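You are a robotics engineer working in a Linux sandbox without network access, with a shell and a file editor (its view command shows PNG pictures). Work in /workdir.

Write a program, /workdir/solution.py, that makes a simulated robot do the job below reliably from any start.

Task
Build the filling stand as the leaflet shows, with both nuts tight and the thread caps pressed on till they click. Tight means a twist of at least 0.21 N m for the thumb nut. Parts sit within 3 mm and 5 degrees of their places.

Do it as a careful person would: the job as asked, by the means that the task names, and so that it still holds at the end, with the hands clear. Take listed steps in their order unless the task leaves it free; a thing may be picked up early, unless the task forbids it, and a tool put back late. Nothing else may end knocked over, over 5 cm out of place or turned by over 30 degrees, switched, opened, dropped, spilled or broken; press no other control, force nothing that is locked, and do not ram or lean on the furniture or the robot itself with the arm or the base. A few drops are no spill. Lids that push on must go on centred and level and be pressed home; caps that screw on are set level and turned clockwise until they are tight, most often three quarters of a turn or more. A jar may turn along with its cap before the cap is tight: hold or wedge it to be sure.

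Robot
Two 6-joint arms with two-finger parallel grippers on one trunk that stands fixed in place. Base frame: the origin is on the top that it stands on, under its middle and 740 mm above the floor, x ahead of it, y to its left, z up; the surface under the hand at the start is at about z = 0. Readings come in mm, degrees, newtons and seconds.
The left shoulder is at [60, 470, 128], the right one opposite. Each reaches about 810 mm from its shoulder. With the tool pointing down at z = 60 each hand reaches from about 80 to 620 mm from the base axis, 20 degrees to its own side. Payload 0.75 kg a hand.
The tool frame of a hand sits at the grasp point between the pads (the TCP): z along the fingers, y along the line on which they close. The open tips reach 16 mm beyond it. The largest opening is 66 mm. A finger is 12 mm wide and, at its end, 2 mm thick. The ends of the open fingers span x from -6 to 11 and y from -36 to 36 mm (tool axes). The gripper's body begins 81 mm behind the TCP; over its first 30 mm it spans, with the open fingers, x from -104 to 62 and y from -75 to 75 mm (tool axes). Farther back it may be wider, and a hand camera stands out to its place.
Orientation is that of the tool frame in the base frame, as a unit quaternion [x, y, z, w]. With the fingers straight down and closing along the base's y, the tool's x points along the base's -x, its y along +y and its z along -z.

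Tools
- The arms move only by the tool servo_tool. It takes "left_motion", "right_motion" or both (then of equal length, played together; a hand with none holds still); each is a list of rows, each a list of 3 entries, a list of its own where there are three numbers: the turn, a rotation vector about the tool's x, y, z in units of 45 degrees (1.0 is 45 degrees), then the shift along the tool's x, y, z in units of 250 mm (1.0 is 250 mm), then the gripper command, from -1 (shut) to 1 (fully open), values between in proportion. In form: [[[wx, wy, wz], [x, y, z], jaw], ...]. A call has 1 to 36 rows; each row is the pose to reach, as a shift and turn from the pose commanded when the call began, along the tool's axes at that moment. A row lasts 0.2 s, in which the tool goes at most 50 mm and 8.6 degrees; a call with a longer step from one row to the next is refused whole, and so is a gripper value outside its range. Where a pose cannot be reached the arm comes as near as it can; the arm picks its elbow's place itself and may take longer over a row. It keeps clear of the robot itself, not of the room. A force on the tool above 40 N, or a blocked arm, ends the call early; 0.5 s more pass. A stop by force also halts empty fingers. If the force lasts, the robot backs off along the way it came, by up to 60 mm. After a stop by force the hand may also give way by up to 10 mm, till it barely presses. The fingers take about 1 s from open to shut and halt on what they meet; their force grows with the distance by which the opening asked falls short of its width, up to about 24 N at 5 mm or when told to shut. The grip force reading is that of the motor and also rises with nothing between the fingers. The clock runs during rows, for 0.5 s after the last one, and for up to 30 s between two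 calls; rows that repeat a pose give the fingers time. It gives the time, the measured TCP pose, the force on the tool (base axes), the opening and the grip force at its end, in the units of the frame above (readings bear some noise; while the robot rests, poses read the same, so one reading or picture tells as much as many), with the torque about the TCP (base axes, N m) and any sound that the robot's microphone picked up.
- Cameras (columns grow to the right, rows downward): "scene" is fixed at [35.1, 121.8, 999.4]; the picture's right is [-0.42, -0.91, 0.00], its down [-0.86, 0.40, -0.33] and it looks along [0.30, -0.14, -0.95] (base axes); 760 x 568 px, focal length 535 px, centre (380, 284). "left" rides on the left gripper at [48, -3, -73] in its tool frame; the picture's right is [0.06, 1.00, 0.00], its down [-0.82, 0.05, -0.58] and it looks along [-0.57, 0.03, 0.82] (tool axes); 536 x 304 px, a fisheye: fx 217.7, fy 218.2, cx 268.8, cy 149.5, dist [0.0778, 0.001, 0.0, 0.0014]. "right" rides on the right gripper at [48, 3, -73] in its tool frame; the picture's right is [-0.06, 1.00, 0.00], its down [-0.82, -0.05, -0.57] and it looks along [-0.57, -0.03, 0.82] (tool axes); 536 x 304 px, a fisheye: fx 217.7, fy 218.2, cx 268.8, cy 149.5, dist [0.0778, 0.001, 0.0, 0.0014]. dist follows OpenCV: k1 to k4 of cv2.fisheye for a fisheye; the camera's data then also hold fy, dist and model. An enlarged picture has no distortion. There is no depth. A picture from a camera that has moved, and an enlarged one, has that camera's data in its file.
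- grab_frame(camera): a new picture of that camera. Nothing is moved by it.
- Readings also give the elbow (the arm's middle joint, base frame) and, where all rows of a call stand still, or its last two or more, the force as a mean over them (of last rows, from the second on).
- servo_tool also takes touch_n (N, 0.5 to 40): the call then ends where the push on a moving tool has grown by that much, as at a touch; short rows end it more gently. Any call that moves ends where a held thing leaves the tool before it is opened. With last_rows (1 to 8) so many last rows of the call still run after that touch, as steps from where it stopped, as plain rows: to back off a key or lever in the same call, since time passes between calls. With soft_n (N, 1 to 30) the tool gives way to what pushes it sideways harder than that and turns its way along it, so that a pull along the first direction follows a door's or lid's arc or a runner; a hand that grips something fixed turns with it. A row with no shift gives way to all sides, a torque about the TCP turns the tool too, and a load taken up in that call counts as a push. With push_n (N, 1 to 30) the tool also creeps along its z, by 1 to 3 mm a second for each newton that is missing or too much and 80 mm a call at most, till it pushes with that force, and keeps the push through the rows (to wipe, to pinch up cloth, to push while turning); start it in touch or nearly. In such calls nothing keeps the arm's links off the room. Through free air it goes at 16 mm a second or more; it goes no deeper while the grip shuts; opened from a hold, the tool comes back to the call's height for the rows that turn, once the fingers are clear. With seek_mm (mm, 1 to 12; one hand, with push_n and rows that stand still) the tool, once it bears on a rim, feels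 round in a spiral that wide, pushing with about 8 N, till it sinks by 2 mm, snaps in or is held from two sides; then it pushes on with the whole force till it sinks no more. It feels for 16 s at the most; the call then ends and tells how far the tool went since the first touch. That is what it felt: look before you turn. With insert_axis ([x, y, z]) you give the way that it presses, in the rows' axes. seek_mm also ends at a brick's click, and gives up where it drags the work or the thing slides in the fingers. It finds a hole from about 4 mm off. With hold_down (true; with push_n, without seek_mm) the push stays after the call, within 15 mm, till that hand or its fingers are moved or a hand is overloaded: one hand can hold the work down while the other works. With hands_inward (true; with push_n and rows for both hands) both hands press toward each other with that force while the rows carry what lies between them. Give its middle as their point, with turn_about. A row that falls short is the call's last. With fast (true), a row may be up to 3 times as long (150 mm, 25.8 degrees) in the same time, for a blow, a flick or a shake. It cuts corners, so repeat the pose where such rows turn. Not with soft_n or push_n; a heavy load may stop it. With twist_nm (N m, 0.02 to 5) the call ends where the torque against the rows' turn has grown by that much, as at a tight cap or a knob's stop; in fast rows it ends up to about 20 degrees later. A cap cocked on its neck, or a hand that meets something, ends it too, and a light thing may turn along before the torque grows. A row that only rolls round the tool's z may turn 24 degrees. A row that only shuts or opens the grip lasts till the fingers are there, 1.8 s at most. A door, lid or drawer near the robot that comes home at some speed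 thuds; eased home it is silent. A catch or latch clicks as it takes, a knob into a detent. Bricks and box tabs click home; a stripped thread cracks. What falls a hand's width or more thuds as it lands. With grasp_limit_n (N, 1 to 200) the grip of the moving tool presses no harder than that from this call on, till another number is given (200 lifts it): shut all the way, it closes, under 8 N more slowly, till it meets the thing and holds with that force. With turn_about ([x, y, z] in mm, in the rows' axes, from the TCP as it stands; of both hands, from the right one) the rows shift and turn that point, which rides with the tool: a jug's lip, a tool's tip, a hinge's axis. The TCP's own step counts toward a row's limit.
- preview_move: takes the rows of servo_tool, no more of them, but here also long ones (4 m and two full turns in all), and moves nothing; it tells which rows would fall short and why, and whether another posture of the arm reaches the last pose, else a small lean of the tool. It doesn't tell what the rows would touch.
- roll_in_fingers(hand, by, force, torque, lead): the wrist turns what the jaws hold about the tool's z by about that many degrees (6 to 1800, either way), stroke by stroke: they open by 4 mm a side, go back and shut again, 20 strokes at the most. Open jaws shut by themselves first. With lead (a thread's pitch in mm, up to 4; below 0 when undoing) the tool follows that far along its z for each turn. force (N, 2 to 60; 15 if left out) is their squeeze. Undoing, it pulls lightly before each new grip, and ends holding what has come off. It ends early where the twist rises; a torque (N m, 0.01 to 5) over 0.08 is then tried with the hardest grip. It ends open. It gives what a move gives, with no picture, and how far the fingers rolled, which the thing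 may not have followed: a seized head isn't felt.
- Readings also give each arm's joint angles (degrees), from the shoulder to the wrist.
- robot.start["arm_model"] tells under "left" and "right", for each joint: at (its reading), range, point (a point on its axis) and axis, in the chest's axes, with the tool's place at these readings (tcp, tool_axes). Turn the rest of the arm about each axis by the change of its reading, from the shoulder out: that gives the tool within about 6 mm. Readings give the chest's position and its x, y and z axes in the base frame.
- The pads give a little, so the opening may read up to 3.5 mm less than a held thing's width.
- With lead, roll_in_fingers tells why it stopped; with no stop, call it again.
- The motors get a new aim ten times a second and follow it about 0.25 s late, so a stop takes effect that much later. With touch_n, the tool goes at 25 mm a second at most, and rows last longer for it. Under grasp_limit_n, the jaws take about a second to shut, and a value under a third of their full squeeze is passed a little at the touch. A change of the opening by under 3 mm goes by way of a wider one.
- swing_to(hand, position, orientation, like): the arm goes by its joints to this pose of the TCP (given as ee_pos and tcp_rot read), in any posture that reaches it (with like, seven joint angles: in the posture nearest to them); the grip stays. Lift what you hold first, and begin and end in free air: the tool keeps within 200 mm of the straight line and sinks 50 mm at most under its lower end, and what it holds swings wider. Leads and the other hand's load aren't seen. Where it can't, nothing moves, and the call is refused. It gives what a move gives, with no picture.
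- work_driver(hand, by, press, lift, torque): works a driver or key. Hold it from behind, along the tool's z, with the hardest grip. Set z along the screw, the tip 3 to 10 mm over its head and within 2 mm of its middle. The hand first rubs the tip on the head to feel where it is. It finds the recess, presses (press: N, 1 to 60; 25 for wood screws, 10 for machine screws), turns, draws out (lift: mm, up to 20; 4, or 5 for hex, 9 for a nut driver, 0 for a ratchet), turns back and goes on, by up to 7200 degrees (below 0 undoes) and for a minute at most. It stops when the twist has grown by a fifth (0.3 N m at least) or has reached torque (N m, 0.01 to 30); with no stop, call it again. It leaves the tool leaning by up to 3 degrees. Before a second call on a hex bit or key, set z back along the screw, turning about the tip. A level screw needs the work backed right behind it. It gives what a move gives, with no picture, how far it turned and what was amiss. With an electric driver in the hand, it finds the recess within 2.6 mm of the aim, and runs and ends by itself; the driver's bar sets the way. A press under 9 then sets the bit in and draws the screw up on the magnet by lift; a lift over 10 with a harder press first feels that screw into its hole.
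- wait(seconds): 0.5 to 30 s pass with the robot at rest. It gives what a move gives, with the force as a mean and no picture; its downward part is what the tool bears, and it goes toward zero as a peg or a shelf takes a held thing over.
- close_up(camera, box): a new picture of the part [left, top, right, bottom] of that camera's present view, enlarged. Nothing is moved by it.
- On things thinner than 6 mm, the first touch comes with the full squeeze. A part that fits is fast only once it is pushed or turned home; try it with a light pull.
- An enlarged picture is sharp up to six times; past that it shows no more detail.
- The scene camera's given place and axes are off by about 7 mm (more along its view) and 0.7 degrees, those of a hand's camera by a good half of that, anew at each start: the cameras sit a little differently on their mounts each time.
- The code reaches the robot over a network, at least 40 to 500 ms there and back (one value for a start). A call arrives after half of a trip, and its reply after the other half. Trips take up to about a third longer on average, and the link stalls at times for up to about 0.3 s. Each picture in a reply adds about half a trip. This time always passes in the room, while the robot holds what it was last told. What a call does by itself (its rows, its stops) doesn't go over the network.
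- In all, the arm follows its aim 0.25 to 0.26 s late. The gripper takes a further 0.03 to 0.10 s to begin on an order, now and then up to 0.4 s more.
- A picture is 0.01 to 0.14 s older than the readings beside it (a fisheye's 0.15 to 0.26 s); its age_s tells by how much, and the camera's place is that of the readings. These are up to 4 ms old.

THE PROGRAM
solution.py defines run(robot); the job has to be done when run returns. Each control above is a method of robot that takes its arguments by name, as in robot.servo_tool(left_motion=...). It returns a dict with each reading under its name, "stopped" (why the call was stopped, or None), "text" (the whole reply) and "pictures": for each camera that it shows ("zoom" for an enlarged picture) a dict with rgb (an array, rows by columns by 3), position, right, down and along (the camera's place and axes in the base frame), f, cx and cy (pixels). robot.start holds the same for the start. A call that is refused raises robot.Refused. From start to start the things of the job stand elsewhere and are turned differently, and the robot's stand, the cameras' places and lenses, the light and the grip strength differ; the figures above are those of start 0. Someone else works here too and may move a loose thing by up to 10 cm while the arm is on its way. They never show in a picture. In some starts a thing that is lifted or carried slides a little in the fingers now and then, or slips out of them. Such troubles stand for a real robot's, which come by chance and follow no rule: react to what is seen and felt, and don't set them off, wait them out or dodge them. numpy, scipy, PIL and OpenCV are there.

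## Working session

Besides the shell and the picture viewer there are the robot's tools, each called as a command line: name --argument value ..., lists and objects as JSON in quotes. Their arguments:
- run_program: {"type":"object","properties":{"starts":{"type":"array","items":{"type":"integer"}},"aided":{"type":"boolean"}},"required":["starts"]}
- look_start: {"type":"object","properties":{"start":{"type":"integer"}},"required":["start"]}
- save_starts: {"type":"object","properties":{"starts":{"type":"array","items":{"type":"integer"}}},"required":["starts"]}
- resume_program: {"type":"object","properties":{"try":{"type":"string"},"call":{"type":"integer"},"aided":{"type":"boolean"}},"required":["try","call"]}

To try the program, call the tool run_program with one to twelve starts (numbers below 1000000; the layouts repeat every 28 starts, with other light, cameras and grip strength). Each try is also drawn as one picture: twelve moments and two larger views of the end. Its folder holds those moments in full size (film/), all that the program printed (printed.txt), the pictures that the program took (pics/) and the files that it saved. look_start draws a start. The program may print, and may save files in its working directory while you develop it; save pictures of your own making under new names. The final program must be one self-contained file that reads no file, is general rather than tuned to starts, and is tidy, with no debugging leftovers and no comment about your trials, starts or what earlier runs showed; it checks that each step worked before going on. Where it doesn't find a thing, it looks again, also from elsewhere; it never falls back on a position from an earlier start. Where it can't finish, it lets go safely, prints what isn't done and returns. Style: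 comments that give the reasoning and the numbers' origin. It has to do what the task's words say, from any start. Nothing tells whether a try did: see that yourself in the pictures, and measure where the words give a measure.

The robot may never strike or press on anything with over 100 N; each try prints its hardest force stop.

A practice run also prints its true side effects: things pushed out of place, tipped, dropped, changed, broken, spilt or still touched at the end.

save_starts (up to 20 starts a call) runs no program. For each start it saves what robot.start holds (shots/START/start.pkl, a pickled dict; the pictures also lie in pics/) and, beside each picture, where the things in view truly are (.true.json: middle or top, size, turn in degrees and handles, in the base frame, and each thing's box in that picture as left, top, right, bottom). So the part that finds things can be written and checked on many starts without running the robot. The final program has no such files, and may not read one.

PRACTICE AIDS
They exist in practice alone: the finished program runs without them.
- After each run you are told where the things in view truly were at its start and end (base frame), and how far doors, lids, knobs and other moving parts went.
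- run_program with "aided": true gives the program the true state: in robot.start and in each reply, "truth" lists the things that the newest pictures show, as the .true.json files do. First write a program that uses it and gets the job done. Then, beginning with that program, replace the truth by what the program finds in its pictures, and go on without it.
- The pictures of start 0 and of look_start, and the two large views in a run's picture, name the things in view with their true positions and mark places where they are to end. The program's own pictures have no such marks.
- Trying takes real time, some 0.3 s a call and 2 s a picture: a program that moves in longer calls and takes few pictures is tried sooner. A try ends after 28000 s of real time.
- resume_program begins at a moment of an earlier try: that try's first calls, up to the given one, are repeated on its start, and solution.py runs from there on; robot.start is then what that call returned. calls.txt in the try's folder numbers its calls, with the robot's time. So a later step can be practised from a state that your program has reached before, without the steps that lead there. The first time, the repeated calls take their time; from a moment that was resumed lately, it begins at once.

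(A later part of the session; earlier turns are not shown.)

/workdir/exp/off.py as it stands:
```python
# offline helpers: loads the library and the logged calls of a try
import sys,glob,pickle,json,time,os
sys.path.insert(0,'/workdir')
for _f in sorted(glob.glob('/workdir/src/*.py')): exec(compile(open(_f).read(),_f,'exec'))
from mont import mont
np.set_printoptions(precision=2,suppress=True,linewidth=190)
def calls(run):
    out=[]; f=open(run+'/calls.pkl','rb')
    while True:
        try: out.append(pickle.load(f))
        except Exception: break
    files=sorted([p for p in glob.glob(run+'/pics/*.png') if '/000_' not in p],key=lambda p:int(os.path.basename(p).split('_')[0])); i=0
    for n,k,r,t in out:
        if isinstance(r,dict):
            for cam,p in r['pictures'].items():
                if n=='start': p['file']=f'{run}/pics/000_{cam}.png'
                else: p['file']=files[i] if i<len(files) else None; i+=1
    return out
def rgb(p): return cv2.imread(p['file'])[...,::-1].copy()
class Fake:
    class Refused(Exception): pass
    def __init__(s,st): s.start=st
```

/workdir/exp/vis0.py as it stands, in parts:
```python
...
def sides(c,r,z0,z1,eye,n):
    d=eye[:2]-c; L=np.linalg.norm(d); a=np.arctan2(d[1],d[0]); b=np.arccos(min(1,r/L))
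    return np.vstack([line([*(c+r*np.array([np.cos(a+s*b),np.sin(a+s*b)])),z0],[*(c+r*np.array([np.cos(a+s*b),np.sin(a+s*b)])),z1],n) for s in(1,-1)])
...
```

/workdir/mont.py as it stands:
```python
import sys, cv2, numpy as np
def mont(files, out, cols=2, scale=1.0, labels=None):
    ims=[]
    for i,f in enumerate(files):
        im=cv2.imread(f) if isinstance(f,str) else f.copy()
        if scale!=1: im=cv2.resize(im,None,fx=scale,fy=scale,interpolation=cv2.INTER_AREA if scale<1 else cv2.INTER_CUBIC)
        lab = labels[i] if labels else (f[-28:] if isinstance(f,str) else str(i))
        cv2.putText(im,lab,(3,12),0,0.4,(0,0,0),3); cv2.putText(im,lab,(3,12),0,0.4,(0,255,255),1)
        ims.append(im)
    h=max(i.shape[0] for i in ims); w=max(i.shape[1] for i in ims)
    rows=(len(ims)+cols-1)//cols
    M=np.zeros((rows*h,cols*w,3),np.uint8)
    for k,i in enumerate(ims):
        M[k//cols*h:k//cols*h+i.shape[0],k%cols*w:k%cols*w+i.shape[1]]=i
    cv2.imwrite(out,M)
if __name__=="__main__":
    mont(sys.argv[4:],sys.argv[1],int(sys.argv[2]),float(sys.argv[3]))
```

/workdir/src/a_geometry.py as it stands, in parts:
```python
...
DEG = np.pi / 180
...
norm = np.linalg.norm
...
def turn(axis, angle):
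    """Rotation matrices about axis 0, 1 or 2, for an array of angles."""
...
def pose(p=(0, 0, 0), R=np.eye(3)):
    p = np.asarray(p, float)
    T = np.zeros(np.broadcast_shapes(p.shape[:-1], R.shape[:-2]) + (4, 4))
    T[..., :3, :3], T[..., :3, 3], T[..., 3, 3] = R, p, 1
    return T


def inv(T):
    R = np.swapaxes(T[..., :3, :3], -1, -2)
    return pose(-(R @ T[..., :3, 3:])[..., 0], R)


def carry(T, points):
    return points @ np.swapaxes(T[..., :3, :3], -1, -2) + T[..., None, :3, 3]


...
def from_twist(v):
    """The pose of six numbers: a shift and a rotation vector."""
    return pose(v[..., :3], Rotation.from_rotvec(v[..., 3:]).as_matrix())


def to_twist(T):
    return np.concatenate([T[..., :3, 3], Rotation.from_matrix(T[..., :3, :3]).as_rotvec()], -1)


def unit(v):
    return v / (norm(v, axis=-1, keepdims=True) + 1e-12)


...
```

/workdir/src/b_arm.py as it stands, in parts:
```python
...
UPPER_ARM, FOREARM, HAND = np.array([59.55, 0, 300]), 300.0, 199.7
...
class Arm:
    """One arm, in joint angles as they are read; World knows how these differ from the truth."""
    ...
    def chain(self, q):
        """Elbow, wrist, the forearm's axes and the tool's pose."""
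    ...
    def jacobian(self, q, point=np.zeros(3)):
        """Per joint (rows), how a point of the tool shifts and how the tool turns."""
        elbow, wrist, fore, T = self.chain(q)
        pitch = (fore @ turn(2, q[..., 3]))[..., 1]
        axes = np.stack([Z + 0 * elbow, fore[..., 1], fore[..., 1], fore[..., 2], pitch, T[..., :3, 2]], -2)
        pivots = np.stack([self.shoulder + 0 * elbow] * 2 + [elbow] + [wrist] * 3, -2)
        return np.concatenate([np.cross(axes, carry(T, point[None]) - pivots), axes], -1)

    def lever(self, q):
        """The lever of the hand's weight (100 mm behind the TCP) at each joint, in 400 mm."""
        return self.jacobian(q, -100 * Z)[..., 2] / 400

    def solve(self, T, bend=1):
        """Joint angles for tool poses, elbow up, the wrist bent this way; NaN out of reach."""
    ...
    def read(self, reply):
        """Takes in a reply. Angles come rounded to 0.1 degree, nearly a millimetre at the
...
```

View /workdir/tmp/a.png

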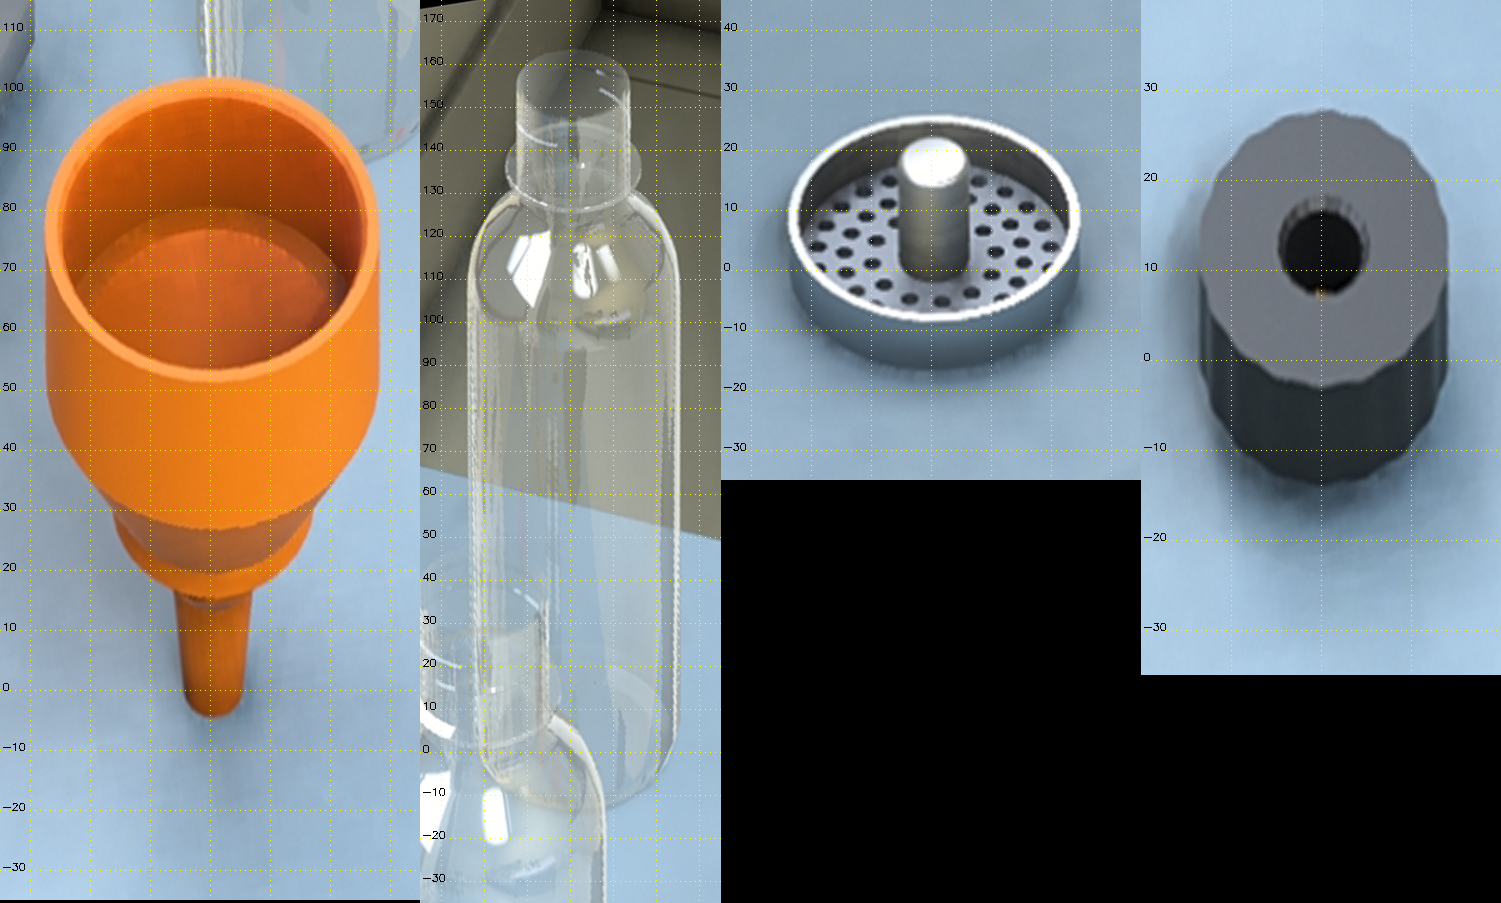

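```bash
cd /workdir; cat > src/c_shapes.py <<'E'


# -------------------------------------------------------------------------------------- shapes

class Solid:
    """A convex body as planes. Slanted planes that only touch it are added, so that the
    largest height over the planes is close to the true distance at corners too."""

    def __init__(self, points):
        self.points = np.array(points, float)
        slanted = unit(np.array([v for v in itertools.product((-1.0, 0, 1), repeat=3) if any(v)]))
        normals = np.unique(np.vstack([ConvexHull(self.points).equations[:, :3], slanted]).round(3), axis=0)
        self.normals, self.offsets = normals, (self.points @ normals.T).max(0)
        self.middle = (self.points.min(0) + self.points.max(0)) / 2
        self.radius = norm(self.points - self.middle, axis=1).max()

    def distance(self, points):
        return (points @ self.normals.T - self.offsets).max(-1)

    def hides(self, points, eye, grown):
        """Whether the line of sight from each point to the eye passes through it."""
        here = points @ self.normals.T - self.offsets - grown
        there = self.normals @ eye - self.offsets - grown
        crossing = here / (here - there + 1e-9)
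        enters, leaves = np.where(here > 0, crossing, 0).max(1), np.where(there > 0, crossing, 1).min(1)
        return (enters < leaves) & ~((here > 0) & (there > 0)).any(1)


def block(xs, ys, zs):
    return Solid(list(itertools.product(xs, ys, zs)))


def circle(r, z, x=0.0, count=16):
    a = (np.arange(count) + 0.5) * 2 * np.pi / count
    return np.c_[x + r * np.cos(a), r * np.sin(a), z + 0 * a]


def segment(a, b, spacing=4.0):
    """Edge samples are rows of a point and the piece of edge that it stands for."""
    a, b = np.array(a, float), np.array(b, float)
    count = max(3, int(norm(b - a) / spacing))
    return np.c_[a + np.outer(np.arange(count) + 0.5, b - a) / count, np.tile((b - a) / count, (count, 1))]


class Shape:
    """A part in its own axes (z up, origin under its middle): edges to see, solids to avoid.
    rings: (r, z, x); cones: (r0, z0, r1, z1, x), with outlines; boxes: three (from, to)."""

    def __init__(self, rings=(), cones=(), boxes=(), clear=False):
        self.rings, self.cones, self.boxes, self.clear = rings, cones, boxes, clear
        self.solids = [block(*box) for box in boxes]
        self.solids += [Solid(np.vstack([circle(r0, z0, *x), circle(r1, z1, *x)])) for r0, z0, r1, z1, *x in cones]
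        edges = []
        for r, z, *x in rings:
            points = circle(r, z, *x, count=max(24, int(2 * r)))
            edges.append(np.c_[points, (np.roll(points, -1, 0) - np.roll(points, 1, 0)) / 2])
        for box in boxes:
            corners = np.array(list(itertools.product(*box)), float)
            edges += [segment(a, b, 6) for a, b in itertools.combinations(corners, 2) if (a != b).sum() == 1]
        self.edges = edges
        points = np.vstack([solid.points for solid in self.solids])
        self.height, self.reach = points[:, 2].max(), norm(points[:, :2], axis=1).max()
        # Points all over the surface stand in for the part while it is carried.
        self.skin = np.vstack([e[::2, :3] for e in edges[len(rings):]] + [
            circle(r0 + t * (r1 - r0), z0 + t * (z1 - z0), *x, count=10)
            for r0, z0, r1, z1, *x in cones for t in np.linspace(0, 1, 2 + int((z1 - z0) / 30))])

    def outlines(self, eye):
        """The two lines along which each cone turns away from the eye."""
        found = []
        for r0, z0, r1, z1, *x in self.cones:
            axis = X * sum(x)
            away = eye - axis
            cosine = (r0 + (r1 - r0) * (eye[2] - z0) / (z1 - z0)) / (norm(away[:2]) + 1e-9)
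            lines = []
            for side in (1, -1) if abs(cosine) < 0.95 else ():
                out = turn(2, np.arctan2(away[1], away[0]) + side * np.arccos(cosine)) @ X
                lines.append(segment(axis + r0 * out + z0 * Z, axis + r1 * out + z1 * Z, 3))
            found.append(np.vstack(lines) if lines else np.zeros((0, 6)))
        return found

    def seen_from(self, eye):
        edges = np.vstack(self.edges + self.outlines(eye))
        for solid in () if self.clear else self.solids:
            edges = edges[~solid.hides(edges[:, :3], eye, -0.1)]
        return edges


# Sizes of the parts, measured in enlarged pictures from many sides.
POSTS, PINS, POCKETS = (-128.0, 128.0), (-104.0, 104.0), (-68.0, 0.0, 68.0)
PLATE, PIN_TOP, SHOULDER, STUD_TOP = 14.0, 38.0, 133.5, 221.3
SHAPES = {
    "base": Shape(
        rings=[(r, z, x) for x in POSTS for r, z in ((8, PLATE), (8, SHOULDER), (3.5, STUD_TOP))],
        cones=[(r, z0, r, z1, x) for x in POSTS for r, z0, z1 in ((8, PLATE, SHOULDER), (4, SHOULDER, STUD_TOP))]
        + [(3, PLATE, 3, PIN_TOP - 4, x) for x in PINS],
        boxes=[((-150, 150), (-45, 45), (0, PLATE))]),
    "tray": Shape(rings=[(25.4, 22, x) for x in POCKETS] + [(3.5, 22, x) for x in PINS],
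                  boxes=[((-113.5, 113.5), (-30, 30), (0, 22))]),
    "rail": Shape(rings=[(12.1, 8, x) for x in POCKETS] + [(4.5, 8, x) for x in POSTS],
                  boxes=[((-145, 145), (-20, 20), (0, 8))]),
    "bottle": Shape(rings=[(24, 1), (15.7, 135), (13, 154)], clear=True,
                    cones=[(24.5, 0, 24.5, 116), (24.5, 116, 15.7, 135), (13, 135, 13, 154)]),
    "spacer": Shape(rings=[(9, 0), (9, 50), (4.75, 50)], cones=[(9, 0, 9, 50)]),
    "nut": Shape(rings=[(13.6, 0), (13.6, 11), (4.7, 11)], cones=[(13.6, 0, 13.6, 11)]),
    "cap": Shape(rings=[(8.5, 0), (8.2, 15)], cones=[(8.5, 0, 8.5, 15)]),
    "funnel": Shape(rings=[(5, 0), (16.3, 31), (28, 53), (28, 78), (25, 78)],
                    cones=[(5, 0, 6.5, 31), (16.3, 31, 16.3, 33), (14, 33, 28, 53), (28, 53, 28, 78)]),
    "strainer": Shape(rings=[(24.3, 0), (24.3, 8), (5.5, 18)], cones=[(24.3, 0, 24.3, 8), (5.7, 8, 5.7, 18)]),
    "lid": Shape(rings=[(29, 7), (29, 11), (7, 11), (7, 26)],
                 cones=[(24.5, 0, 24.5, 7), (29, 7, 29, 11), (7, 11, 7, 26)]),
}

# The gripper in tool axes, from side views. A finger is a wedge: its y counts from half the
# opening, and its inner face slants away from the other finger.
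FINGER = np.array([[x, y, z] for z, xs, ys in ((16, (-3.5, 9.5), (0, 2)), (-28, (-21, 19), (5, 24)),
                                               (-46, (-29, 25), (7, 28)), (-72, (-21, 19), (7, 28)))
                   for x in xs for y in ys], float)
FINGERS = {side: Solid(FINGER * [1, side, 1]) for side in (1, -1)}
HAND_SOLIDS = [block((-25, 25), (-75, 75), (-100, -72)), block((-104, 30), (-28, 28), (-135, -88)),
               block((-30, 30), (-32, 32), (-225, -100))]
FOREARM_SOLID = block((-35, 35), (-40, 40), (-30, FOREARM))
UPPER_ARM_SOLID = block((-35, 85), (-50, 50), (0, 330))
# The same as balls (x, y, z, radius), to measure how far the moving arm is from the solids.
FINGER_BALLS = np.array([(x, y, z, r) for z, y, r, xs in (
    (14, 1.5, 2, (-2, 3, 8)), (8, 3, 2.5, (-4, 3, 9)), (0, 5.5, 4, (-6, 2, 9)), (-11, 9, 6, (-9, 10)),
    (-26, 14, 10, (-11, 10)), (-45, 17, 12, (-18, 0, 15)), (-62, 17, 12, (-10, 10))) for x in xs], float)
BODY_BALLS = np.array([(x, y, -85, 17) for x in (-10, 10) for y in (-62, -38, -13, 13, 38, 62)]
                      + [(50, 0, -82, 13), (31, 0, -87, 12), (-86, 9, -113, 25), (-86, -9, -113, 25),
                         (-45, 0, -115, 25), (-10, 0, -120, 36), (0, 0, -160, 38), (0, 0, -200, 42)], float)


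def arm_solids(arm, q, width):
    """Poses and solids of an arm, the fingers first."""
    elbow, _, fore, T = arm.chain(q)
    return ([(T @ pose(side * width / 2 * Y), solid) for side, solid in FINGERS.items()]
            + [(T, solid) for solid in HAND_SOLIDS]
            + [(pose(elbow, fore), FOREARM_SOLID), (pose(arm.shoulder, turn(2, q[0]) @ turn(1, q[1])), UPPER_ARM_SOLID)])


def arm_balls(arm, q, width):
    """Middles and radii of an arm's balls, the fingers first, for an array of postures."""
    elbow, wrist, _, T = arm.chain(q)
    finger = FINGER_BALLS + [0, width / 2, 0, 0]
    hand = np.vstack([finger, finger * [1, -1, 1, 1], BODY_BALLS])
    along = np.linspace(0.15, 1, 6)[:, None]
    forearm = wrist[..., None, :] + along * (elbow - wrist)[..., None, :]
    return np.concatenate([carry(T, hand[:, :3]), forearm], -2), np.r_[hand[:, 3], [42.0] * 6]
E
cat > src/d_view.py <<'E'


# ------------------------------------------------------------------------------------ pictures

def camera_pose(picture):
    axes = np.array([picture["right"], picture["down"], picture["along"]]).T
    return pose(picture["position"], Rotation.from_matrix(axes).as_matrix())


def sample(image, uv):
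    """Bilinear look-up of an array of pixel places; zero outside."""
    flat = np.asarray(uv, np.float32).reshape(-1, 2)
    rows = -(-len(flat) // 1024) + 1            # remap takes maps of limited width
    grid = np.resize(flat, (rows * 1024, 2)).reshape(rows, 1024, 2)
    values = cv2.remap(image, grid, None, cv2.INTER_LINEAR).reshape((-1,) + image.shape[2:])
    return values[:len(flat)].reshape(np.shape(uv)[:-1] + image.shape[2:])


class View:
    """A picture without distortion. For a hand's camera, q and width are the arm's state."""

    def __init__(self, picture, arm=None, q=None, width=None):
        self.arm, self.q, self.width = arm, q, width
        self.given = self.T = camera_pose(picture)
        self.f, self.centre = picture["f"], np.array([picture["cx"], picture["cy"]]) - 0.5
        if "rgb" in picture:
            lab = cv2.cvtColor(np.asarray(picture["rgb"], np.float32) / 255, cv2.COLOR_RGB2Lab)
            self.lab = cv2.GaussianBlur(lab, (0, 0), 0.6)
            self.size = np.array(lab.shape[1::-1])
            # Edges as a field of doubled angles, so that their sign doesn't count. It saturates
            # at a few times the picture's grain: a clear bottle's edge counts like a dark one.
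            gx, gy = cv2.Sobel(self.lab, -1, 1, 0) / 8, cv2.Sobel(self.lab, -1, 0, 1) / 8
            field = np.dstack([(gx * gx - gy * gy).sum(2), 2 * (gx * gy).sum(2)])
            strength = norm(field, axis=2, keepdims=True)
            self.faint = max(0.8, 3 * np.sqrt(np.quantile(strength[::4, ::4], 0.3)))
            self.field = field / (strength + np.float32(self.faint ** 2))

    def pixels(self, points):
        """Where points given in the camera's axes appear."""
        return points[..., :2] * (self.f / np.maximum(points[..., 2:], 1e-3)) + self.centre

    def project(self, points):
        return self.pixels((points - self.T[:3, 3]) @ self.T[:3, :3])

    def inside(self, uv):
        return ((uv > 3) & (uv < self.size - 4)).all(-1)

    def agreement(self, uv, tangents, blur):
        """1 where an edge runs along the tangent, -1 across it, 0 on plain or busy ground."""
        field = sample(cv2.GaussianBlur(self.field, (0, 0), blur), uv)
        u, v = tangents[..., 0], tangents[..., 1]
        return (field[..., 0] * (v * v - u * u) - 2 * field[..., 1] * u * v) / (u * u + v * v + 1e-9)

    def nearest_edges(self, uv, normals, reach):
        """The way along each normal to the best edge within reach, and how clear that is."""
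        steps = np.arange(-int(reach) - 2, int(reach) + 3)
        line = uv[:, None] + steps[:, None] * normals[:, None]
        along = normals[:, None, ::-1] * [1, -1]
        profile = sum(sample(self.lab, line + k * along) for k in (-1, 0, 1)) / 3
        slope = norm(profile[:, 2:] - profile[:, :-2], axis=2) / 2
        before, peak, after, steps = slope[:, :-2], slope[:, 1:-1], slope[:, 2:], steps[2:-2]
        merit = (peak >= before) * (peak > after) * np.sqrt(peak) * np.exp(-(steps / reach) ** 2)
        best = np.arange(len(uv)), merit.argmax(1)
        before, peak, after = before[best], peak[best], after[best]
        way = steps[best[1]] + np.clip((before - after) / np.minimum(2 * (before - 2 * peak + after), -1e-6), -1, 1)
        field = sample(self.field, uv + way[:, None] * normals)
        clear = field[:, 0] * (normals[:, 0] ** 2 - normals[:, 1] ** 2) + 2 * field[:, 1] * normals.prod(1)
        return way, np.maximum(clear, 0) ** 2 * (merit[best] > 0)
E
cat > src/e_world.py <<'E'


# --------------------------------------------------------------------------------------- world

def spread(xy, z, tilt, spin=0.0):
    """Standard deviations of a pose's six numbers, from millimetres and degrees."""
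    return np.array([xy, xy, z, tilt * DEG, tilt * DEG, spin * DEG])


# An arm's readings are off by a constant in each joint (most at the wrist), by a sag that grows
# with the lever, and by a small rest that changes over some 40 degrees of travel.
OFFSET_DOUBT = np.array([1.0, 1.0, 1.0, 1.5, 2.0, 2.0]) * DEG
SAG_DOUBT, DRIFT_DOUBT, DRIFT_LENGTH = np.full(6, 0.4 * DEG), np.full(6, 0.1 * DEG), 40 * DEG
MOUNT_DOUBT, SCENE_DOUBT = spread(2.5, 4, 0.35, 0.35), spread(6, 10, 0.6, 0.6)


class Part:
    """A thing whose pose is a part of the filter's state. It rests on the table (holder None),
    on another part, or in an arm's hand, and T is its pose on that holder."""

    def __init__(self, kind, slots, colour=None):
        self.kind, self.shape, self.slots, self.colour = kind, SHAPES[kind], slots, colour
        self.name = f"{colour} {kind}" if colour else kind
        self.holder, self.T, self.seat = None, None, None


class World:
    """The Kalman filter over the errors of arms and cameras and the poses of all parts."""

    def __init__(self, arms, start):
        self.arms, self.parts, self.dice = arms, [], np.random.default_rng(0)
        self.x, self.P = np.zeros(0), np.zeros((0, 0))
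        self.scene = self.new_slots(SCENE_DOUBT)
        self.errors, self.mounts, self.drifted_at = {}, {}, {}
        for arm in arms:
            self.errors[arm] = [self.new_slots(d) for d in (OFFSET_DOUBT, SAG_DOUBT, DRIFT_DOUBT, MOUNT_DOUBT)]
            self.mounts[arm] = inv(arm.tool(arm.q)) @ camera_pose(start["pictures"][arm.side])
            self.drifted_at[arm] = arm.q

    def new_slots(self, doubt):
        slots = len(self.x) + np.arange(6)
        self.x, self.P = np.pad(self.x, (0, 6)), np.pad(self.P, (0, 6))
        self.P[slots, slots] = doubt ** 2
        return slots

    def add(self, kind, T, doubt, colour=None):
        part = Part(kind, self.new_slots(doubt), colour)
        self.put(part, T, doubt)
        self.parts.append(part)
        return part

    def put(self, part, T, doubt, holder=None):
        """Starts the part's estimate anew, at a pose on its holder."""
        part.T, part.holder = T, holder
        self.x[part.slots] = self.P[part.slots] = self.P[:, part.slots] = 0
        self.P[part.slots, part.slots] = doubt ** 2

    def unsettle(self, part, doubt):
        self.P[part.slots, part.slots] += doubt ** 2

    def true_joints(self, arm, q, x=None):
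        x = self.x if x is None else x
        offset, sag, drift, _ = self.errors[arm]
        return q + x[..., offset] + x[..., drift] + x[..., sag] * arm.lever(q)

    def read_joints(self, arm, q):
        """What the joints must read so as truly to be at q."""
        return 2 * q - self.true_joints(arm, 2 * q - self.true_joints(arm, q))

    def tool(self, arm, q=None, x=None):
        return arm.tool(self.true_joints(arm, arm.q if q is None else q, x))

    def camera(self, view, x):
        if view.arm is None:
            return view.given @ from_twist(x[..., self.scene])
        return self.tool(view.arm, view.q, x) @ self.mounts[view.arm] @ from_twist(x[..., self.errors[view.arm][3]])

    def on_holder(self, part, x=None):
        return part.T @ from_twist((self.x if x is None else x)[..., part.slots])

    def where(self, part, x=None):
        T = self.on_holder(part, x)
        if isinstance(part.holder, Arm):
            return self.tool(part.holder, None, x) @ T
        return self.where(part.holder, x) @ T if part.holder else T

    def view(self, picture, arm=None):
        if arm is None:
            view = View(picture)
        else:
            # The camera's place is read more finely than the tool's, and at the picture's time.
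            q = arm.q
            for _ in range(2):
                T = arm.tool(q)
                miss = to_twist(inv(T) @ camera_pose(picture) @ inv(self.mounts[arm])).reshape(2, 3) @ T[:3, :3].T
                weighted = arm.jacobian(q) * np.repeat([1, 100.0 ** 2], 3)
                q = q + np.linalg.solve(weighted @ arm.jacobian(q).T + 25 * np.eye(6), weighted @ miss.ravel())
            arm.q = q
            view = View(picture, arm, q, arm.width)
        view.T = self.camera(view, self.x)
        view.screens = [solid for other in self.arms
                        for solid in arm_solids(other, self.true_joints(other, other.q), other.width)[:2 if other is arm else None]]
        return view

    def solids(self, parts, x=None):
        return [(T, solid) for part in parts for T in [self.where(part, x)] for solid in part.shape.solids]

    def visible(self, view, points, x=None, but=()):
        """Which points (base frame) are in the picture and behind no arm or opaque part."""
        x = self.x if x is None else x
        eye, screens = view.T[:3, 3], view.screens
        if view.arm:
            screens = arm_solids(view.arm, self.true_joints(view.arm, view.q, x), view.width)[:2] + [
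                (T, solid) for T, solid in screens if solid not in FINGERS.values()]
        seen = view.inside(view.project(points))
        rays = unit(points - eye)
        opaque = self.solids([p for p in self.parts if not p.shape.clear and p not in but], x)
        # The arms are grown a little, as their edges must not be taken for those of a part.
        for grown, solids in ((1.0, screens), (-0.1, opaque)):
            for T, solid in solids:
                to = carry(T, solid.middle[None])[0] - eye
                near = np.flatnonzero(seen & (to @ to - (rays @ to) ** 2 < (solid.radius + 2) ** 2))
                if len(near):
                    back = inv(T)
                    seen[near] = ~solid.hides(carry(back, points[near]), carry(back, eye[None])[0], grown)
        return seen

    def edges(self, view, parts, x):
        """Each part's edge samples that this view should show."""
        view.T = self.camera(view, x)
        poses = [self.where(part, x) for part in parts]
        edges = [part.shape.seen_from((inv(T) @ view.T)[:3, 3]) for part, T in zip(parts, poses)]
        seen = self.visible(view, np.vstack([carry(T, e[:, :3]) for T, e in zip(poses, edges)]), x)
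        return [e[s] for e, s in zip(edges, np.split(seen, np.cumsum([len(e) for e in edges])))]

    def relative(self, view, parts, x):
        back = inv(self.camera(view, x))
        return np.stack([back @ self.where(part, x) for part in parts], -3)

    def linearise(self, view, parts, x):
        """The parts' poses in the camera's axes, and how their twists depend on the state."""
        T = self.relative(view, parts, np.vstack([x, x + 1e-5 * np.eye(len(x))]))
        D = inv(T[0]) @ T[1:] / 1e-5
        H = np.concatenate([D[..., :3, 3], (D[..., [2, 0, 1], [1, 2, 0]] - D[..., [1, 2, 0], [2, 0, 1]]) / 2], -1)
        return T[0], H.reshape(len(x), -1).T

    def drift(self, view):
        slots = self.errors[view.arm][2]
        kept = np.exp(-norm(view.q - self.drifted_at[view.arm]) / DRIFT_LENGTH)
        self.drifted_at[view.arm] = view.q
        self.x[slots] *= kept
        self.P[slots] *= kept
        self.P[:, slots] *= kept
        self.P[slots, slots] += (1 - kept ** 2) * DRIFT_DOUBT ** 2

    def rough_fit(self, view, parts):
        """Where the state's doubt spans more than a few pixels, the nearest edges are the wrong
        ones. So states are drawn within that doubt and bred on ever sharper edge fields."""
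        H = self.linearise(view, parts, self.x)[1]
        scale = np.tile([1, 1, 1, 100, 100, 100], len(parts))[:, None] * H
        sizes, ways = np.linalg.eigh(scale @ self.P @ scale.T)
        modes = (self.P @ scale.T @ ways[:, sizes > 0.01] / np.sqrt(sizes[sizes > 0.01])).T
        edges = self.edges(view, parts, self.x)
        thin = 1 + sum(map(len, edges)) // 220
        edges = [e[::thin] for e in edges]

        def pixels(draws, ahead=0.0):
            T = self.relative(view, parts, self.x + draws @ modes)
            return np.hstack([view.pixels(carry(T[:, i], e[:, :3] + ahead * e[:, 3:])) for i, e in enumerate(edges)])

        best = np.zeros((1, len(modes)))
        uv = pixels(best)
        if uv.shape[1] < 8 or not len(modes):
            return self.x
        tangents = pixels(best, 1.0) - uv
        weight = np.minimum(norm(tangents, axis=-1), 4)
        doubt = np.median(norm(pixels(self.dice.normal(size=(30, len(modes)))) - uv, axis=-1))
        jitter = 1.3
        while jitter * doubt > 1.6:
            count = 1200 if len(best) == 1 and doubt > 8 else 400
            draws = np.vstack([best, np.resize(best, (count, len(modes))) + jitter * self.dice.normal(size=(count, len(modes)))])
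            blur = max(1.0, jitter * doubt / 8)
            merit = (view.agreement(pixels(draws), tangents, blur) * weight).sum(1) / weight.sum()
            merit -= 0.004 * merit.max() * (draws ** 2).sum(1) * min(1, 6 / len(modes))
            best, jitter = draws[np.argsort(-merit)[:25]], jitter * 0.5
        return self.x + best[0] @ modes

    def fit(self, view, parts, least=0.0):
        """Fits the parts' edges to the picture. Gives each part's share of edges that were found
        (NaN if it is out of sight), and keeps the result unless a share is under `least`."""
        if view.arm:
            self.drift(view)
        x = self.rough_fit(view, parts)
        for step, reach in enumerate((5, 4, 3, 2.5, 2, 2)):
            if step % 2 == 0:
                edges = self.edges(view, parts, x)
                H = self.linearise(view, parts, x)[1]
                PH = self.P @ H.T
            information, pull, shares = np.zeros((len(H), len(H))), np.zeros(len(H)), np.full(len(parts), np.nan)
            for i, (T, e) in enumerate(zip(self.relative(view, parts, x), edges)):
                if len(e) < 8:
                    continue
                rows, way, weight, shares[i] = self.measure(view, T, e, reach)
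                own = slice(6 * i, 6 * i + 6)
                information[own, own] = rows.T @ (rows * weight[:, None])
                pull[own] = rows.T @ (weight * (way + rows @ H[own] @ (x - self.x)))
            gain = PH @ np.linalg.inv(np.eye(len(H)) + information @ H @ PH)
            x = self.x + gain @ pull
        if not (shares < least).any():
            self.x, self.P = x, self.P - gain @ information @ PH.T
            self.P = (self.P + self.P.T) / 2
        view.T = self.camera(view, self.x)
        return shares

    @staticmethod
    def measure(view, T, edges, reach):
        """Per edge sample: how a twist of the part moves it across the edge, how far off the
        edge was found, and the weight of that. Then the share of samples that lie on an edge."""
        points = carry(T, edges[:, :3])
        uv = view.pixels(points)
        tangents = view.pixels(points + edges[:, 3:] @ T[:3, :3].T) - uv
        normals = unit(tangents[:, ::-1] * [1, -1])
        zoom = view.f / points[:, 2:]
        across = (np.c_[normals, -(normals * points[:, :2]).sum(1) / points[:, 2]] * zoom) @ T[:3, :3]
        way, clear = view.nearest_edges(uv, normals, reach)
        # An edge is placed to 0.4 pixels and the model is true to 0.2 mm. Neighbouring samples
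        # err alike, so a part counts as 25 independent ones at the most.
        noise = 0.4 ** 2 + (0.2 * zoom[:, 0]) ** 2
        length = np.minimum(norm(tangents, axis=1) / 6, 1)
        weight = length * clear / (1 + way ** 2 / (noise * reach)) ** 2
        share = (length * np.minimum(2 * clear, 1) * (way ** 2 < 5 * noise)).sum() / length.sum()
        return np.c_[across, np.cross(edges[:, :3], across)], way, weight * min(1, 25 / (weight.sum() + 1e-9)) / noise, share
E
cat >> exp/off.py <<'E'
def survey(run,limit=None):
    """World and views of a logged try; nothing fitted yet"""
    C=calls(run); robot=Fake(C[0][2]); arms=[Arm(robot,s) for s in('right','left')]; W=World(arms,robot.start); V=[]
    for n,k,r,t in C[1:]:
        if not isinstance(r,dict): continue
        if 'time' in r and not r['pictures']:
            for a in arms: a.read(r)
        for p in r['pictures'].values():
            if 'dist' in p and p.get('model')=='fisheye': continue
            arm={'right':arms[0],'left':arms[1]}.get(k['camera']); p=dict(p,rgb=rgb(p)); v=W.view(p,arm); v.file=p['file']; V.append(v)
            if limit and len(V)>=limit: return C,W,V
    return C,W,V
def draw(W,v,parts=None,s=1.5,fingers=False):
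    im=cv2.resize(cv2.imread(v.file),None,fx=s,fy=s,interpolation=cv2.INTER_CUBIC); parts=parts or W.parts; T=v.T
    E=W.edges(v,parts,W.x); T2=v.T; v.T=T
    dot=lambda u,c: cv2.circle(im,tuple(np.round(((u+.5)*s-.5)*8).astype(int).tolist()),5,c,-1,cv2.LINE_AA,3)
    for p,e in zip(parts,E):
        for u in v.project(carry(W.where(p),e[:,:3])): dot(u,(255,0,255))
    if fingers and v.arm:
        for sd in(1,-1):
            F=FINGER*[1,sd,1]+[0,sd*v.width/2,0]; uv=v.project(carry(W.tool(v.arm,v.q),F[:12]))
            cv2.polylines(im,[cv2.convexHull(((uv+.5)*s).astype(np.int32))],True,(0,255,255))
    return im
def truth(run):
    return calls(run)[0][2].get('truth')
E
export OMP_NUM_THREADS=1 OPENBLAS_NUM_THREADS=1; cat > tmp/t2.py <<'E'
exec(open('/workdir/exp/off.py').read())
print(json.dumps(truth('runs/008_start0')[:2])[:900])
E
python3 tmp/t2.py
```

```text
[{"name": "stand base", "centre": [298.0, -110.0, 111.0], "size": [300.0, 90.0, 221.0], "yaw": -87.0, "tilt": 0, "foot_top_z": [0.0, 221.0]}, {"name": "drip tray", "centre": [408.0, -90.0, 11.0], "size": [226.0, 59.0, 22.0], "yaw": -89.0, "tilt": 0, "foot_top_z": [0.0, 22.0]}]
```

```bash
cd /workdir; export OMP_NUM_THREADS=1 OPENBLAS_NUM_THREADS=1; sed -i 's/((-113.5, 113.5), (-30, 30), (0, 22))/((-113, 113), (-29.5, 29.5), (0, 22))/' src/c_shapes.py; cat > tmp/t2.py <<'E'
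exec(open('/workdir/exp/off.py').read())
run='runs/008_start'+sys.argv[1]
t0=time.time(); C,W,V=survey(run,19); print('load',time.time()-t0)
tr={t['name']:t for t in truth(run)}
P=[W.add(k,pose([*tr[n]['centre'][:2],z],turn(2,tr[n]['yaw']*DEG)),spread(2,dz,.05,1)) for k,n,z,dz in(('base','stand base',0,.1),('tray','drip tray',0,.1),('rail','funnel rail',14,.5))]
for rep in range(2):
  for v in V:
    t0=time.time(); x=W.x.copy(); T=W.camera(v,x); s=W.fit(v,P); d=to_twist(inv(T)@v.T)
    if rep or v.arm: print(v.file[-12:-9],v.arm and v.arm.side,s,d[:3],d[3:]/DEG,'%.2fs'%(time.time()-t0))
for a in W.arms: print([W.x[s]/DEG for s in W.errors[a][:2]],W.x[W.errors[a][3]]*[1,1,1,57,57,57])
mont([draw(W,V[i],s=1,fingers=True) for i in(6,7,8,9,14,16)],'tmp/a.png',3)
E
python3 tmp/t2.py 0
```

```text
load 1.9439890384674072
017 right [0.64 0.85 0.8 ] [-5.01  2.52 -6.77] [ 1.63 -2.75  0.58] 0.22s
020 right [0.65 0.92 0.81] [-4.53  2.77 -1.26] [-0.31 -0.36 -0.14] 0.15s
022 right [0.92 0.95 0.98] [ 2.06  0.33 -0.13] [ 0.51 -0.13  0.38] 0.15s
025 right [0.86 0.85 0.85] [0.85 0.81 0.03] [-0.24 -0.06 -0.02] 0.12s
027 right [0.83 0.82 0.95] [ 0.77  0.22 -0.36] [ 0.38 -0.19 -0.03] 0.12s
030 right [0.62 0.73 0.71] [ 1.08 -0.59 -0.26] [0.14 0.07 0.  ] 0.11s
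032 right [0.71 0.64  nan] [-0.8   0.34  0.21] [-0.13  0.11  0.06] 0.12s
036 right [0.86 0.73  nan] [-0.17 -1.43  0.05] [0.05 0.09 0.24] 0.12s
040 left [0.71 0.55 0.71] [ 2.72 -0.09  4.79] [ 0.63 -2.81  1.22] 0.18s
043 left [0.46 0.75 0.82] [-0.35  0.68 -0.39] [ 0.06  0.12 -0.12] 0.12s
045 left [0.71 0.84 0.82] [-2.38 -1.15 -0.67] [-0.09 -0.22 -0.26] 0.14s
048 left [0.8  0.85 0.68] [ 0.07 -1.02 -1.52] [0.08 0.07 0.13] 0.14s
09_ None [0.71 0.81 0.77] [-0.02 -0.05  0.  ] [-0.  0. -0.] 0.11s
010 None [0.78  nan  nan] [-0.02  0.04 -0.03] [ 0.  0. -0.] 0.06s
011 None [0.77 0.85  nan] [-0.02 -0.04 -0.03] [-0.  0. -0.] 0.09s
012 None [0.74  nan  nan] [ 0.01 -0.02 -0.03] [-0. -0.  0.] 0.07s
013 None [0.8  0.99 1.  ] [-0.   -0.12  0.04] [-0.01  0.    0.  ] 0.08s
014 None [0.83 0.88 0.97] [-0.02 -0.02 -0.01] [-0.  0. -0.] 0.10s
015 None [0.86 0.85 0.97] [ 0.03 -0.08 -0.03] [-0.01 -0.    0.  ] 0.09s
017 right [0.76 0.92 0.82] [ 0.22 -0.05 -0.71] [-0.06  0.09  0.03] 0.12s
020 right [0.6  0.91 0.81] [-0.35 -0.23 -0.03] [-0.04 -0.1   0.08] 0.14s
022 right [0.92 0.95 0.98] [ 0.18  0.12 -0.37] [ 0.02  0.06 -0.05] 0.13s
025 right [0.87 0.89 0.85] [-0.07  0.14 -0.38] [-0.15 -0.01  0.04] 0.14s
027 right [0.84 0.82 0.95] [ 0.1  -0.01  0.25] [ 0.14 -0.09 -0.04] 0.14s
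030 right [0.59 0.75 0.71] [ 0.55 -0.12  0.18] [ 0.06  0.07 -0.05] 0.13s
032 right [0.71 0.62  nan] [-0.49  0.2   0.16] [-0.1   0.02  0.01] 0.13s
036 right [0.85 0.74  nan] [-0.35 -0.96  0.26] [0.01 0.07 0.17] 0.13s
040 left [0.72 0.52 0.73] [0.29 0.49 0.84] [-0.11  0.12 -0.14] 0.11s
043 left [0.46 0.75 0.82] [ 0.04  0.07 -0.  ] [ 0.03  0.03 -0.07] 0.08s
045 left [0.7  0.85 0.83] [-0.7  -0.42 -0.04] [ 0.06 -0.11 -0.01] 0.11s
048 left [0.8  0.86 0.68] [-0.11 -0.35 -1.02] [ 0.01 -0.05  0.09] 0.14s
[array([-0.14,  0.1 , -0.32, -0.72,  2.19,  2.08]), array([ 0.  , -0.21, -0.05,  0.17, -0.09,  0.  ])] [-1.54  5.01 -7.85  0.27 -0.55 -0.28]
[array([ 0.39, -0.62,  0.53, -2.04,  0.03,  2.28]), array([ 0.  , -0.13, -0.14,  0.05, -0.11,  0.  ])] [-0.15 -0.31  5.04 -0.24  0.1   0.16]
```

View /workdir/tmp/a.png

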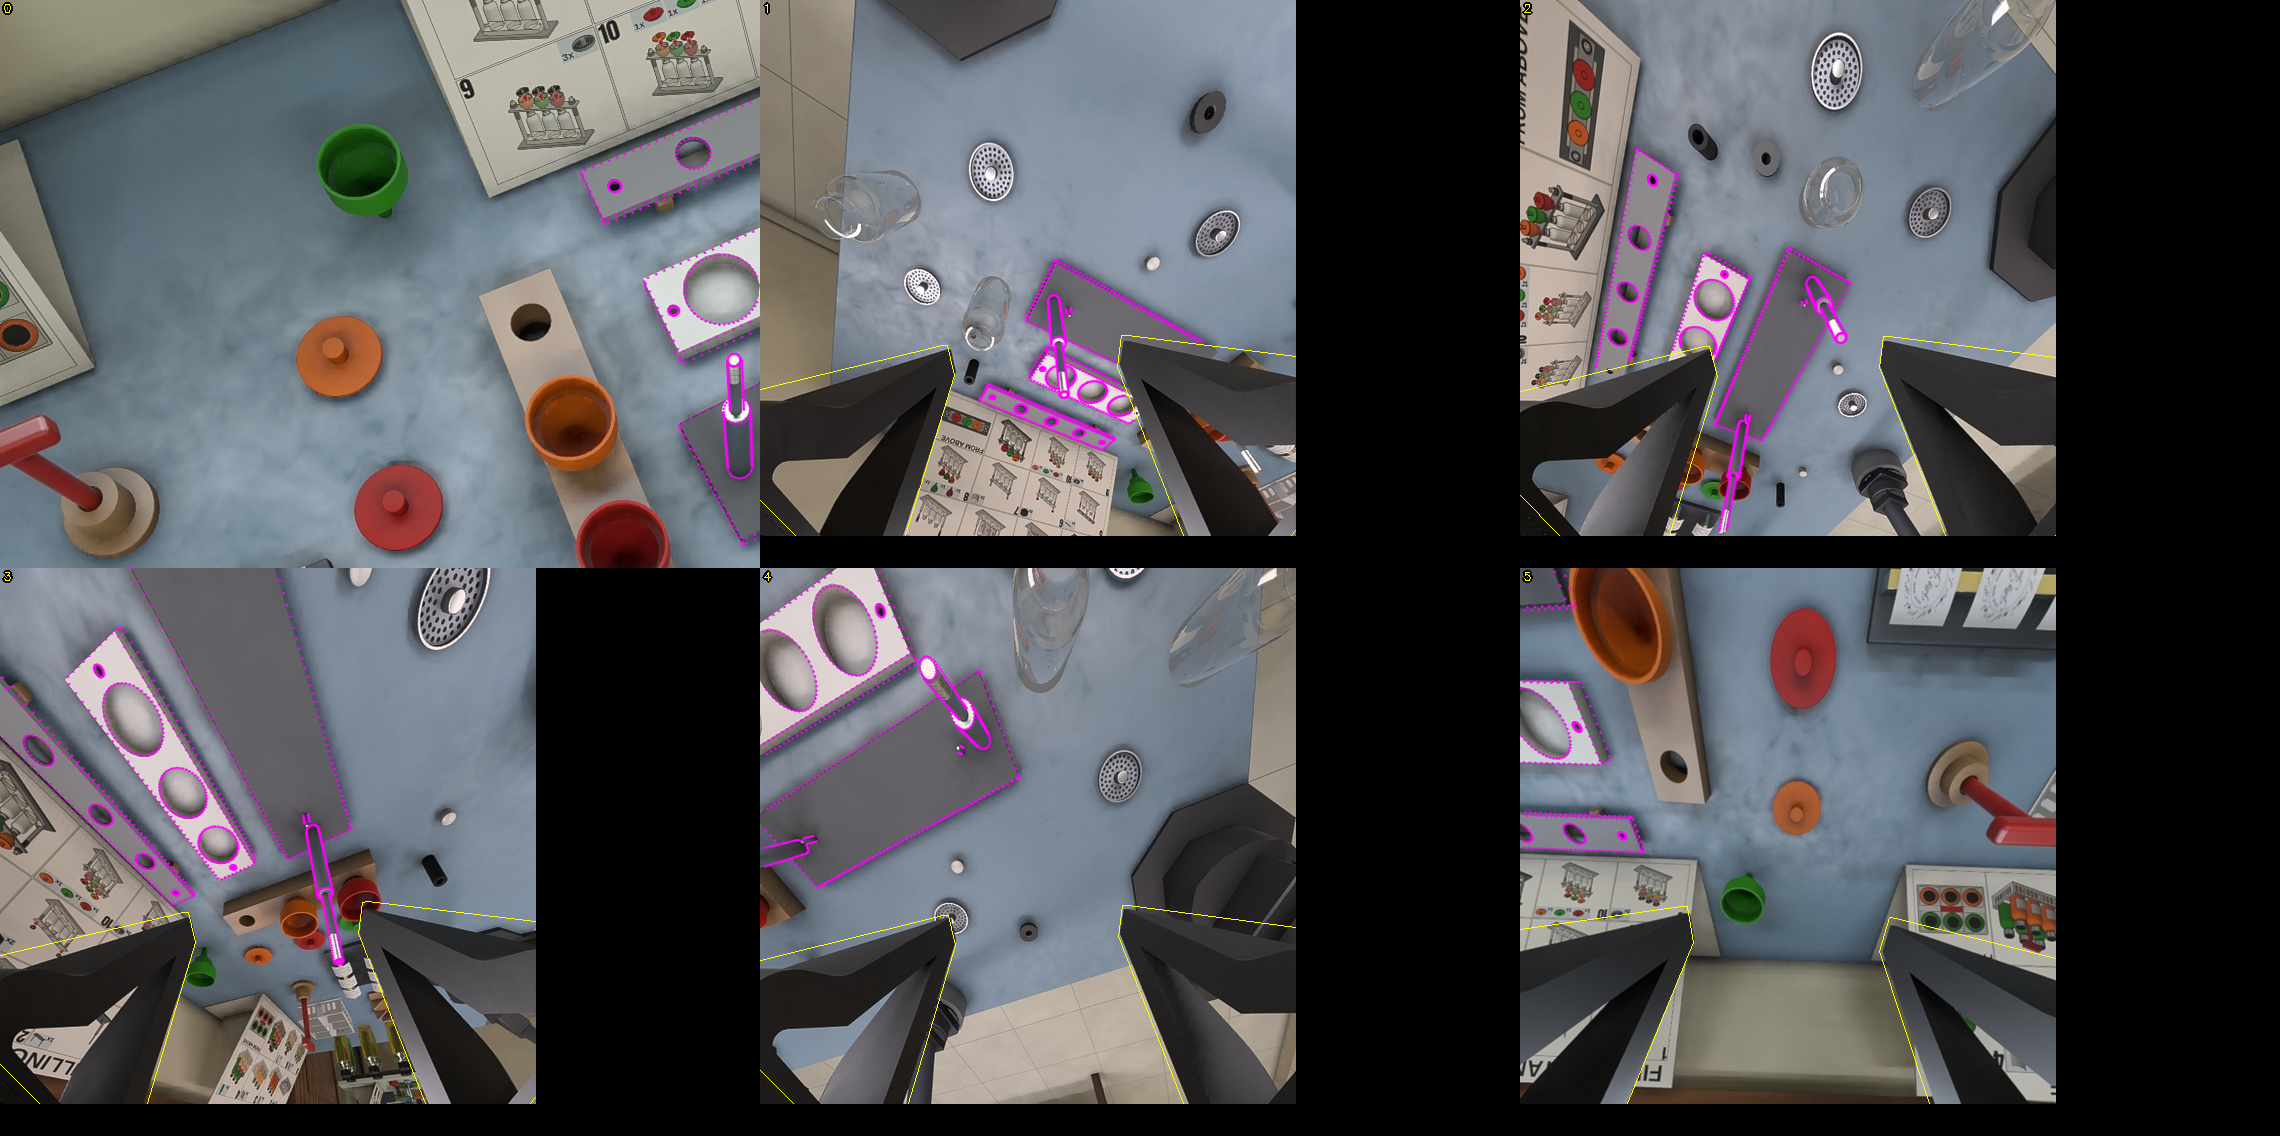

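```bash
cd /workdir; export OMP_NUM_THREADS=1 OPENBLAS_NUM_THREADS=1; cat >> exp/off.py <<'E'
def calibrated(run):
    C,W,V=survey(run,20); tr={t['name']:t for t in truth(run)}
    P=[W.add(k,pose([*tr[n]['centre'][:2],z],turn(2,tr[n]['yaw']*DEG)),spread(2,dz,.05,1)) for k,n,z,dz in(('base','stand base',0,.1),('tray','drip tray',0,.1),('rail','funnel rail',14,.5))]
    out=[[W.fit(v,P) for v in V] for rep in range(2)]
    return C,W,V,np.array(out)
def ortho(V,z=0,s=1.,xs=(-50,780),ys=(-620,620)):
    y,x=np.meshgrid(np.arange(ys[1],ys[0],-1/s),np.arange(xs[1],xs[0],-1/s)); Q=np.stack([x,y,0*x+z],-1); L=[]
    for v in V:
        uv=v.project(Q); a=sample(v.lab,uv); a[~v.inside(uv)]=np.nan; L.append(a)
    return L
E
cat > tmp/t3.py <<'E'
exec(open('/workdir/exp/off.py').read())
import warnings; warnings.simplefilter('ignore')
ims=[]
for s in sys.argv[1:]:
    C,W,V,sh=calibrated('runs/008_start'+s); print(s,np.nanmean(sh[0],1).round(1)[7:],np.nanmean(sh[1],1).round(1)[7:])
    L=np.nan_to_num(np.nanmedian(ortho([v for v in V if v.arm is None],s=.5),0)).astype(np.float32)
    im=(cv2.cvtColor(L,cv2.COLOR_Lab2BGR)*255).astype(np.uint8)
    for x in range(0,800,100): im[int((780-x)*.5),::4]=(0,255,255)
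    for y in range(-600,601,100): im[::4,int((620-y)*.5)]=(0,255,255)
    ims.append(im)
mont(ims,'tmp/a.png',3,labels=sys.argv[1:])
E
time python3 tmp/t3.py 0 1 2 3 4 6 7 8 11
```

```text
0 [0.8 0.8 0.9 0.9 0.9 0.7 0.7 0.8 0.7 0.7 0.8 0.8 0.7] [0.8 0.8 0.9 0.9 0.9 0.7 0.7 0.8 0.6 0.7 0.8 0.8 0.7]
1 [0.8 0.8 0.9 0.8 0.9 0.8 0.8 0.8 0.9 0.9 0.8 0.8 0.7] [0.8 0.8 0.9 0.8 0.9 0.8 0.8 0.8 0.9 0.9 0.8 0.8 0.7]
2 [0.7 0.7 0.9 0.7 0.7 0.7 0.7 0.7 0.6 0.6 0.8 0.8 0.7] [0.7 0.7 0.9 0.8 0.8 0.7 0.7 0.7 0.7 0.8 0.8 0.8 0.7]
3 [0.7 0.7 0.9 0.8 0.7 0.7 0.8 0.7 0.8 0.8 0.8 0.8 0.6] [0.7 0.7 0.9 0.8 0.7 0.7 0.8 0.7 0.8 0.7 0.8 0.8 0.6]
4 [0.7 0.7 0.7 0.7 0.8 0.7 0.6 0.7 0.8 0.8 0.8 0.8 0.6] [0.7 0.7 0.8 0.8 0.8 0.7 0.6 0.6 0.7 0.8 0.8 0.8 0.6]
6 [0.7 0.8 0.9 0.8 0.8 0.7 0.8 0.7 0.6 0.8 0.8 0.7 0.7] [0.7 0.8 0.9 0.8 0.8 0.7 0.8 0.7 0.7 0.8 0.8 0.7 0.7]
7 [0.7 0.8 0.9 0.9 0.9 0.8 0.8 0.7 0.7 0.8 0.8 0.8 0.8] [0.8 0.7 0.9 0.9 0.9 0.8 0.8 0.7 0.7 0.8 0.8 0.8 0.9]
8 [0.9 0.8 0.9 0.9 0.9 0.7 0.7 0.8 0.7 0.7 0.8 0.7 0.8] [0.9 0.8 0.9 0.9 0.9 0.7 0.7 0.7 0.7 0.7 0.8 0.8 0.8]
11 [0.7 0.8 0.9 0.9 0.8 0.7 0.8 0.7 0.5 0.9 0.8 0.8 0.8] [0.8 0.8 0.9 0.8 0.8 0.7 0.8 0.7 0.6 0.8 0.8 0.8 0.8]
real	1m3.378s
user	1m1.905s
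sys	0m1.370s
```

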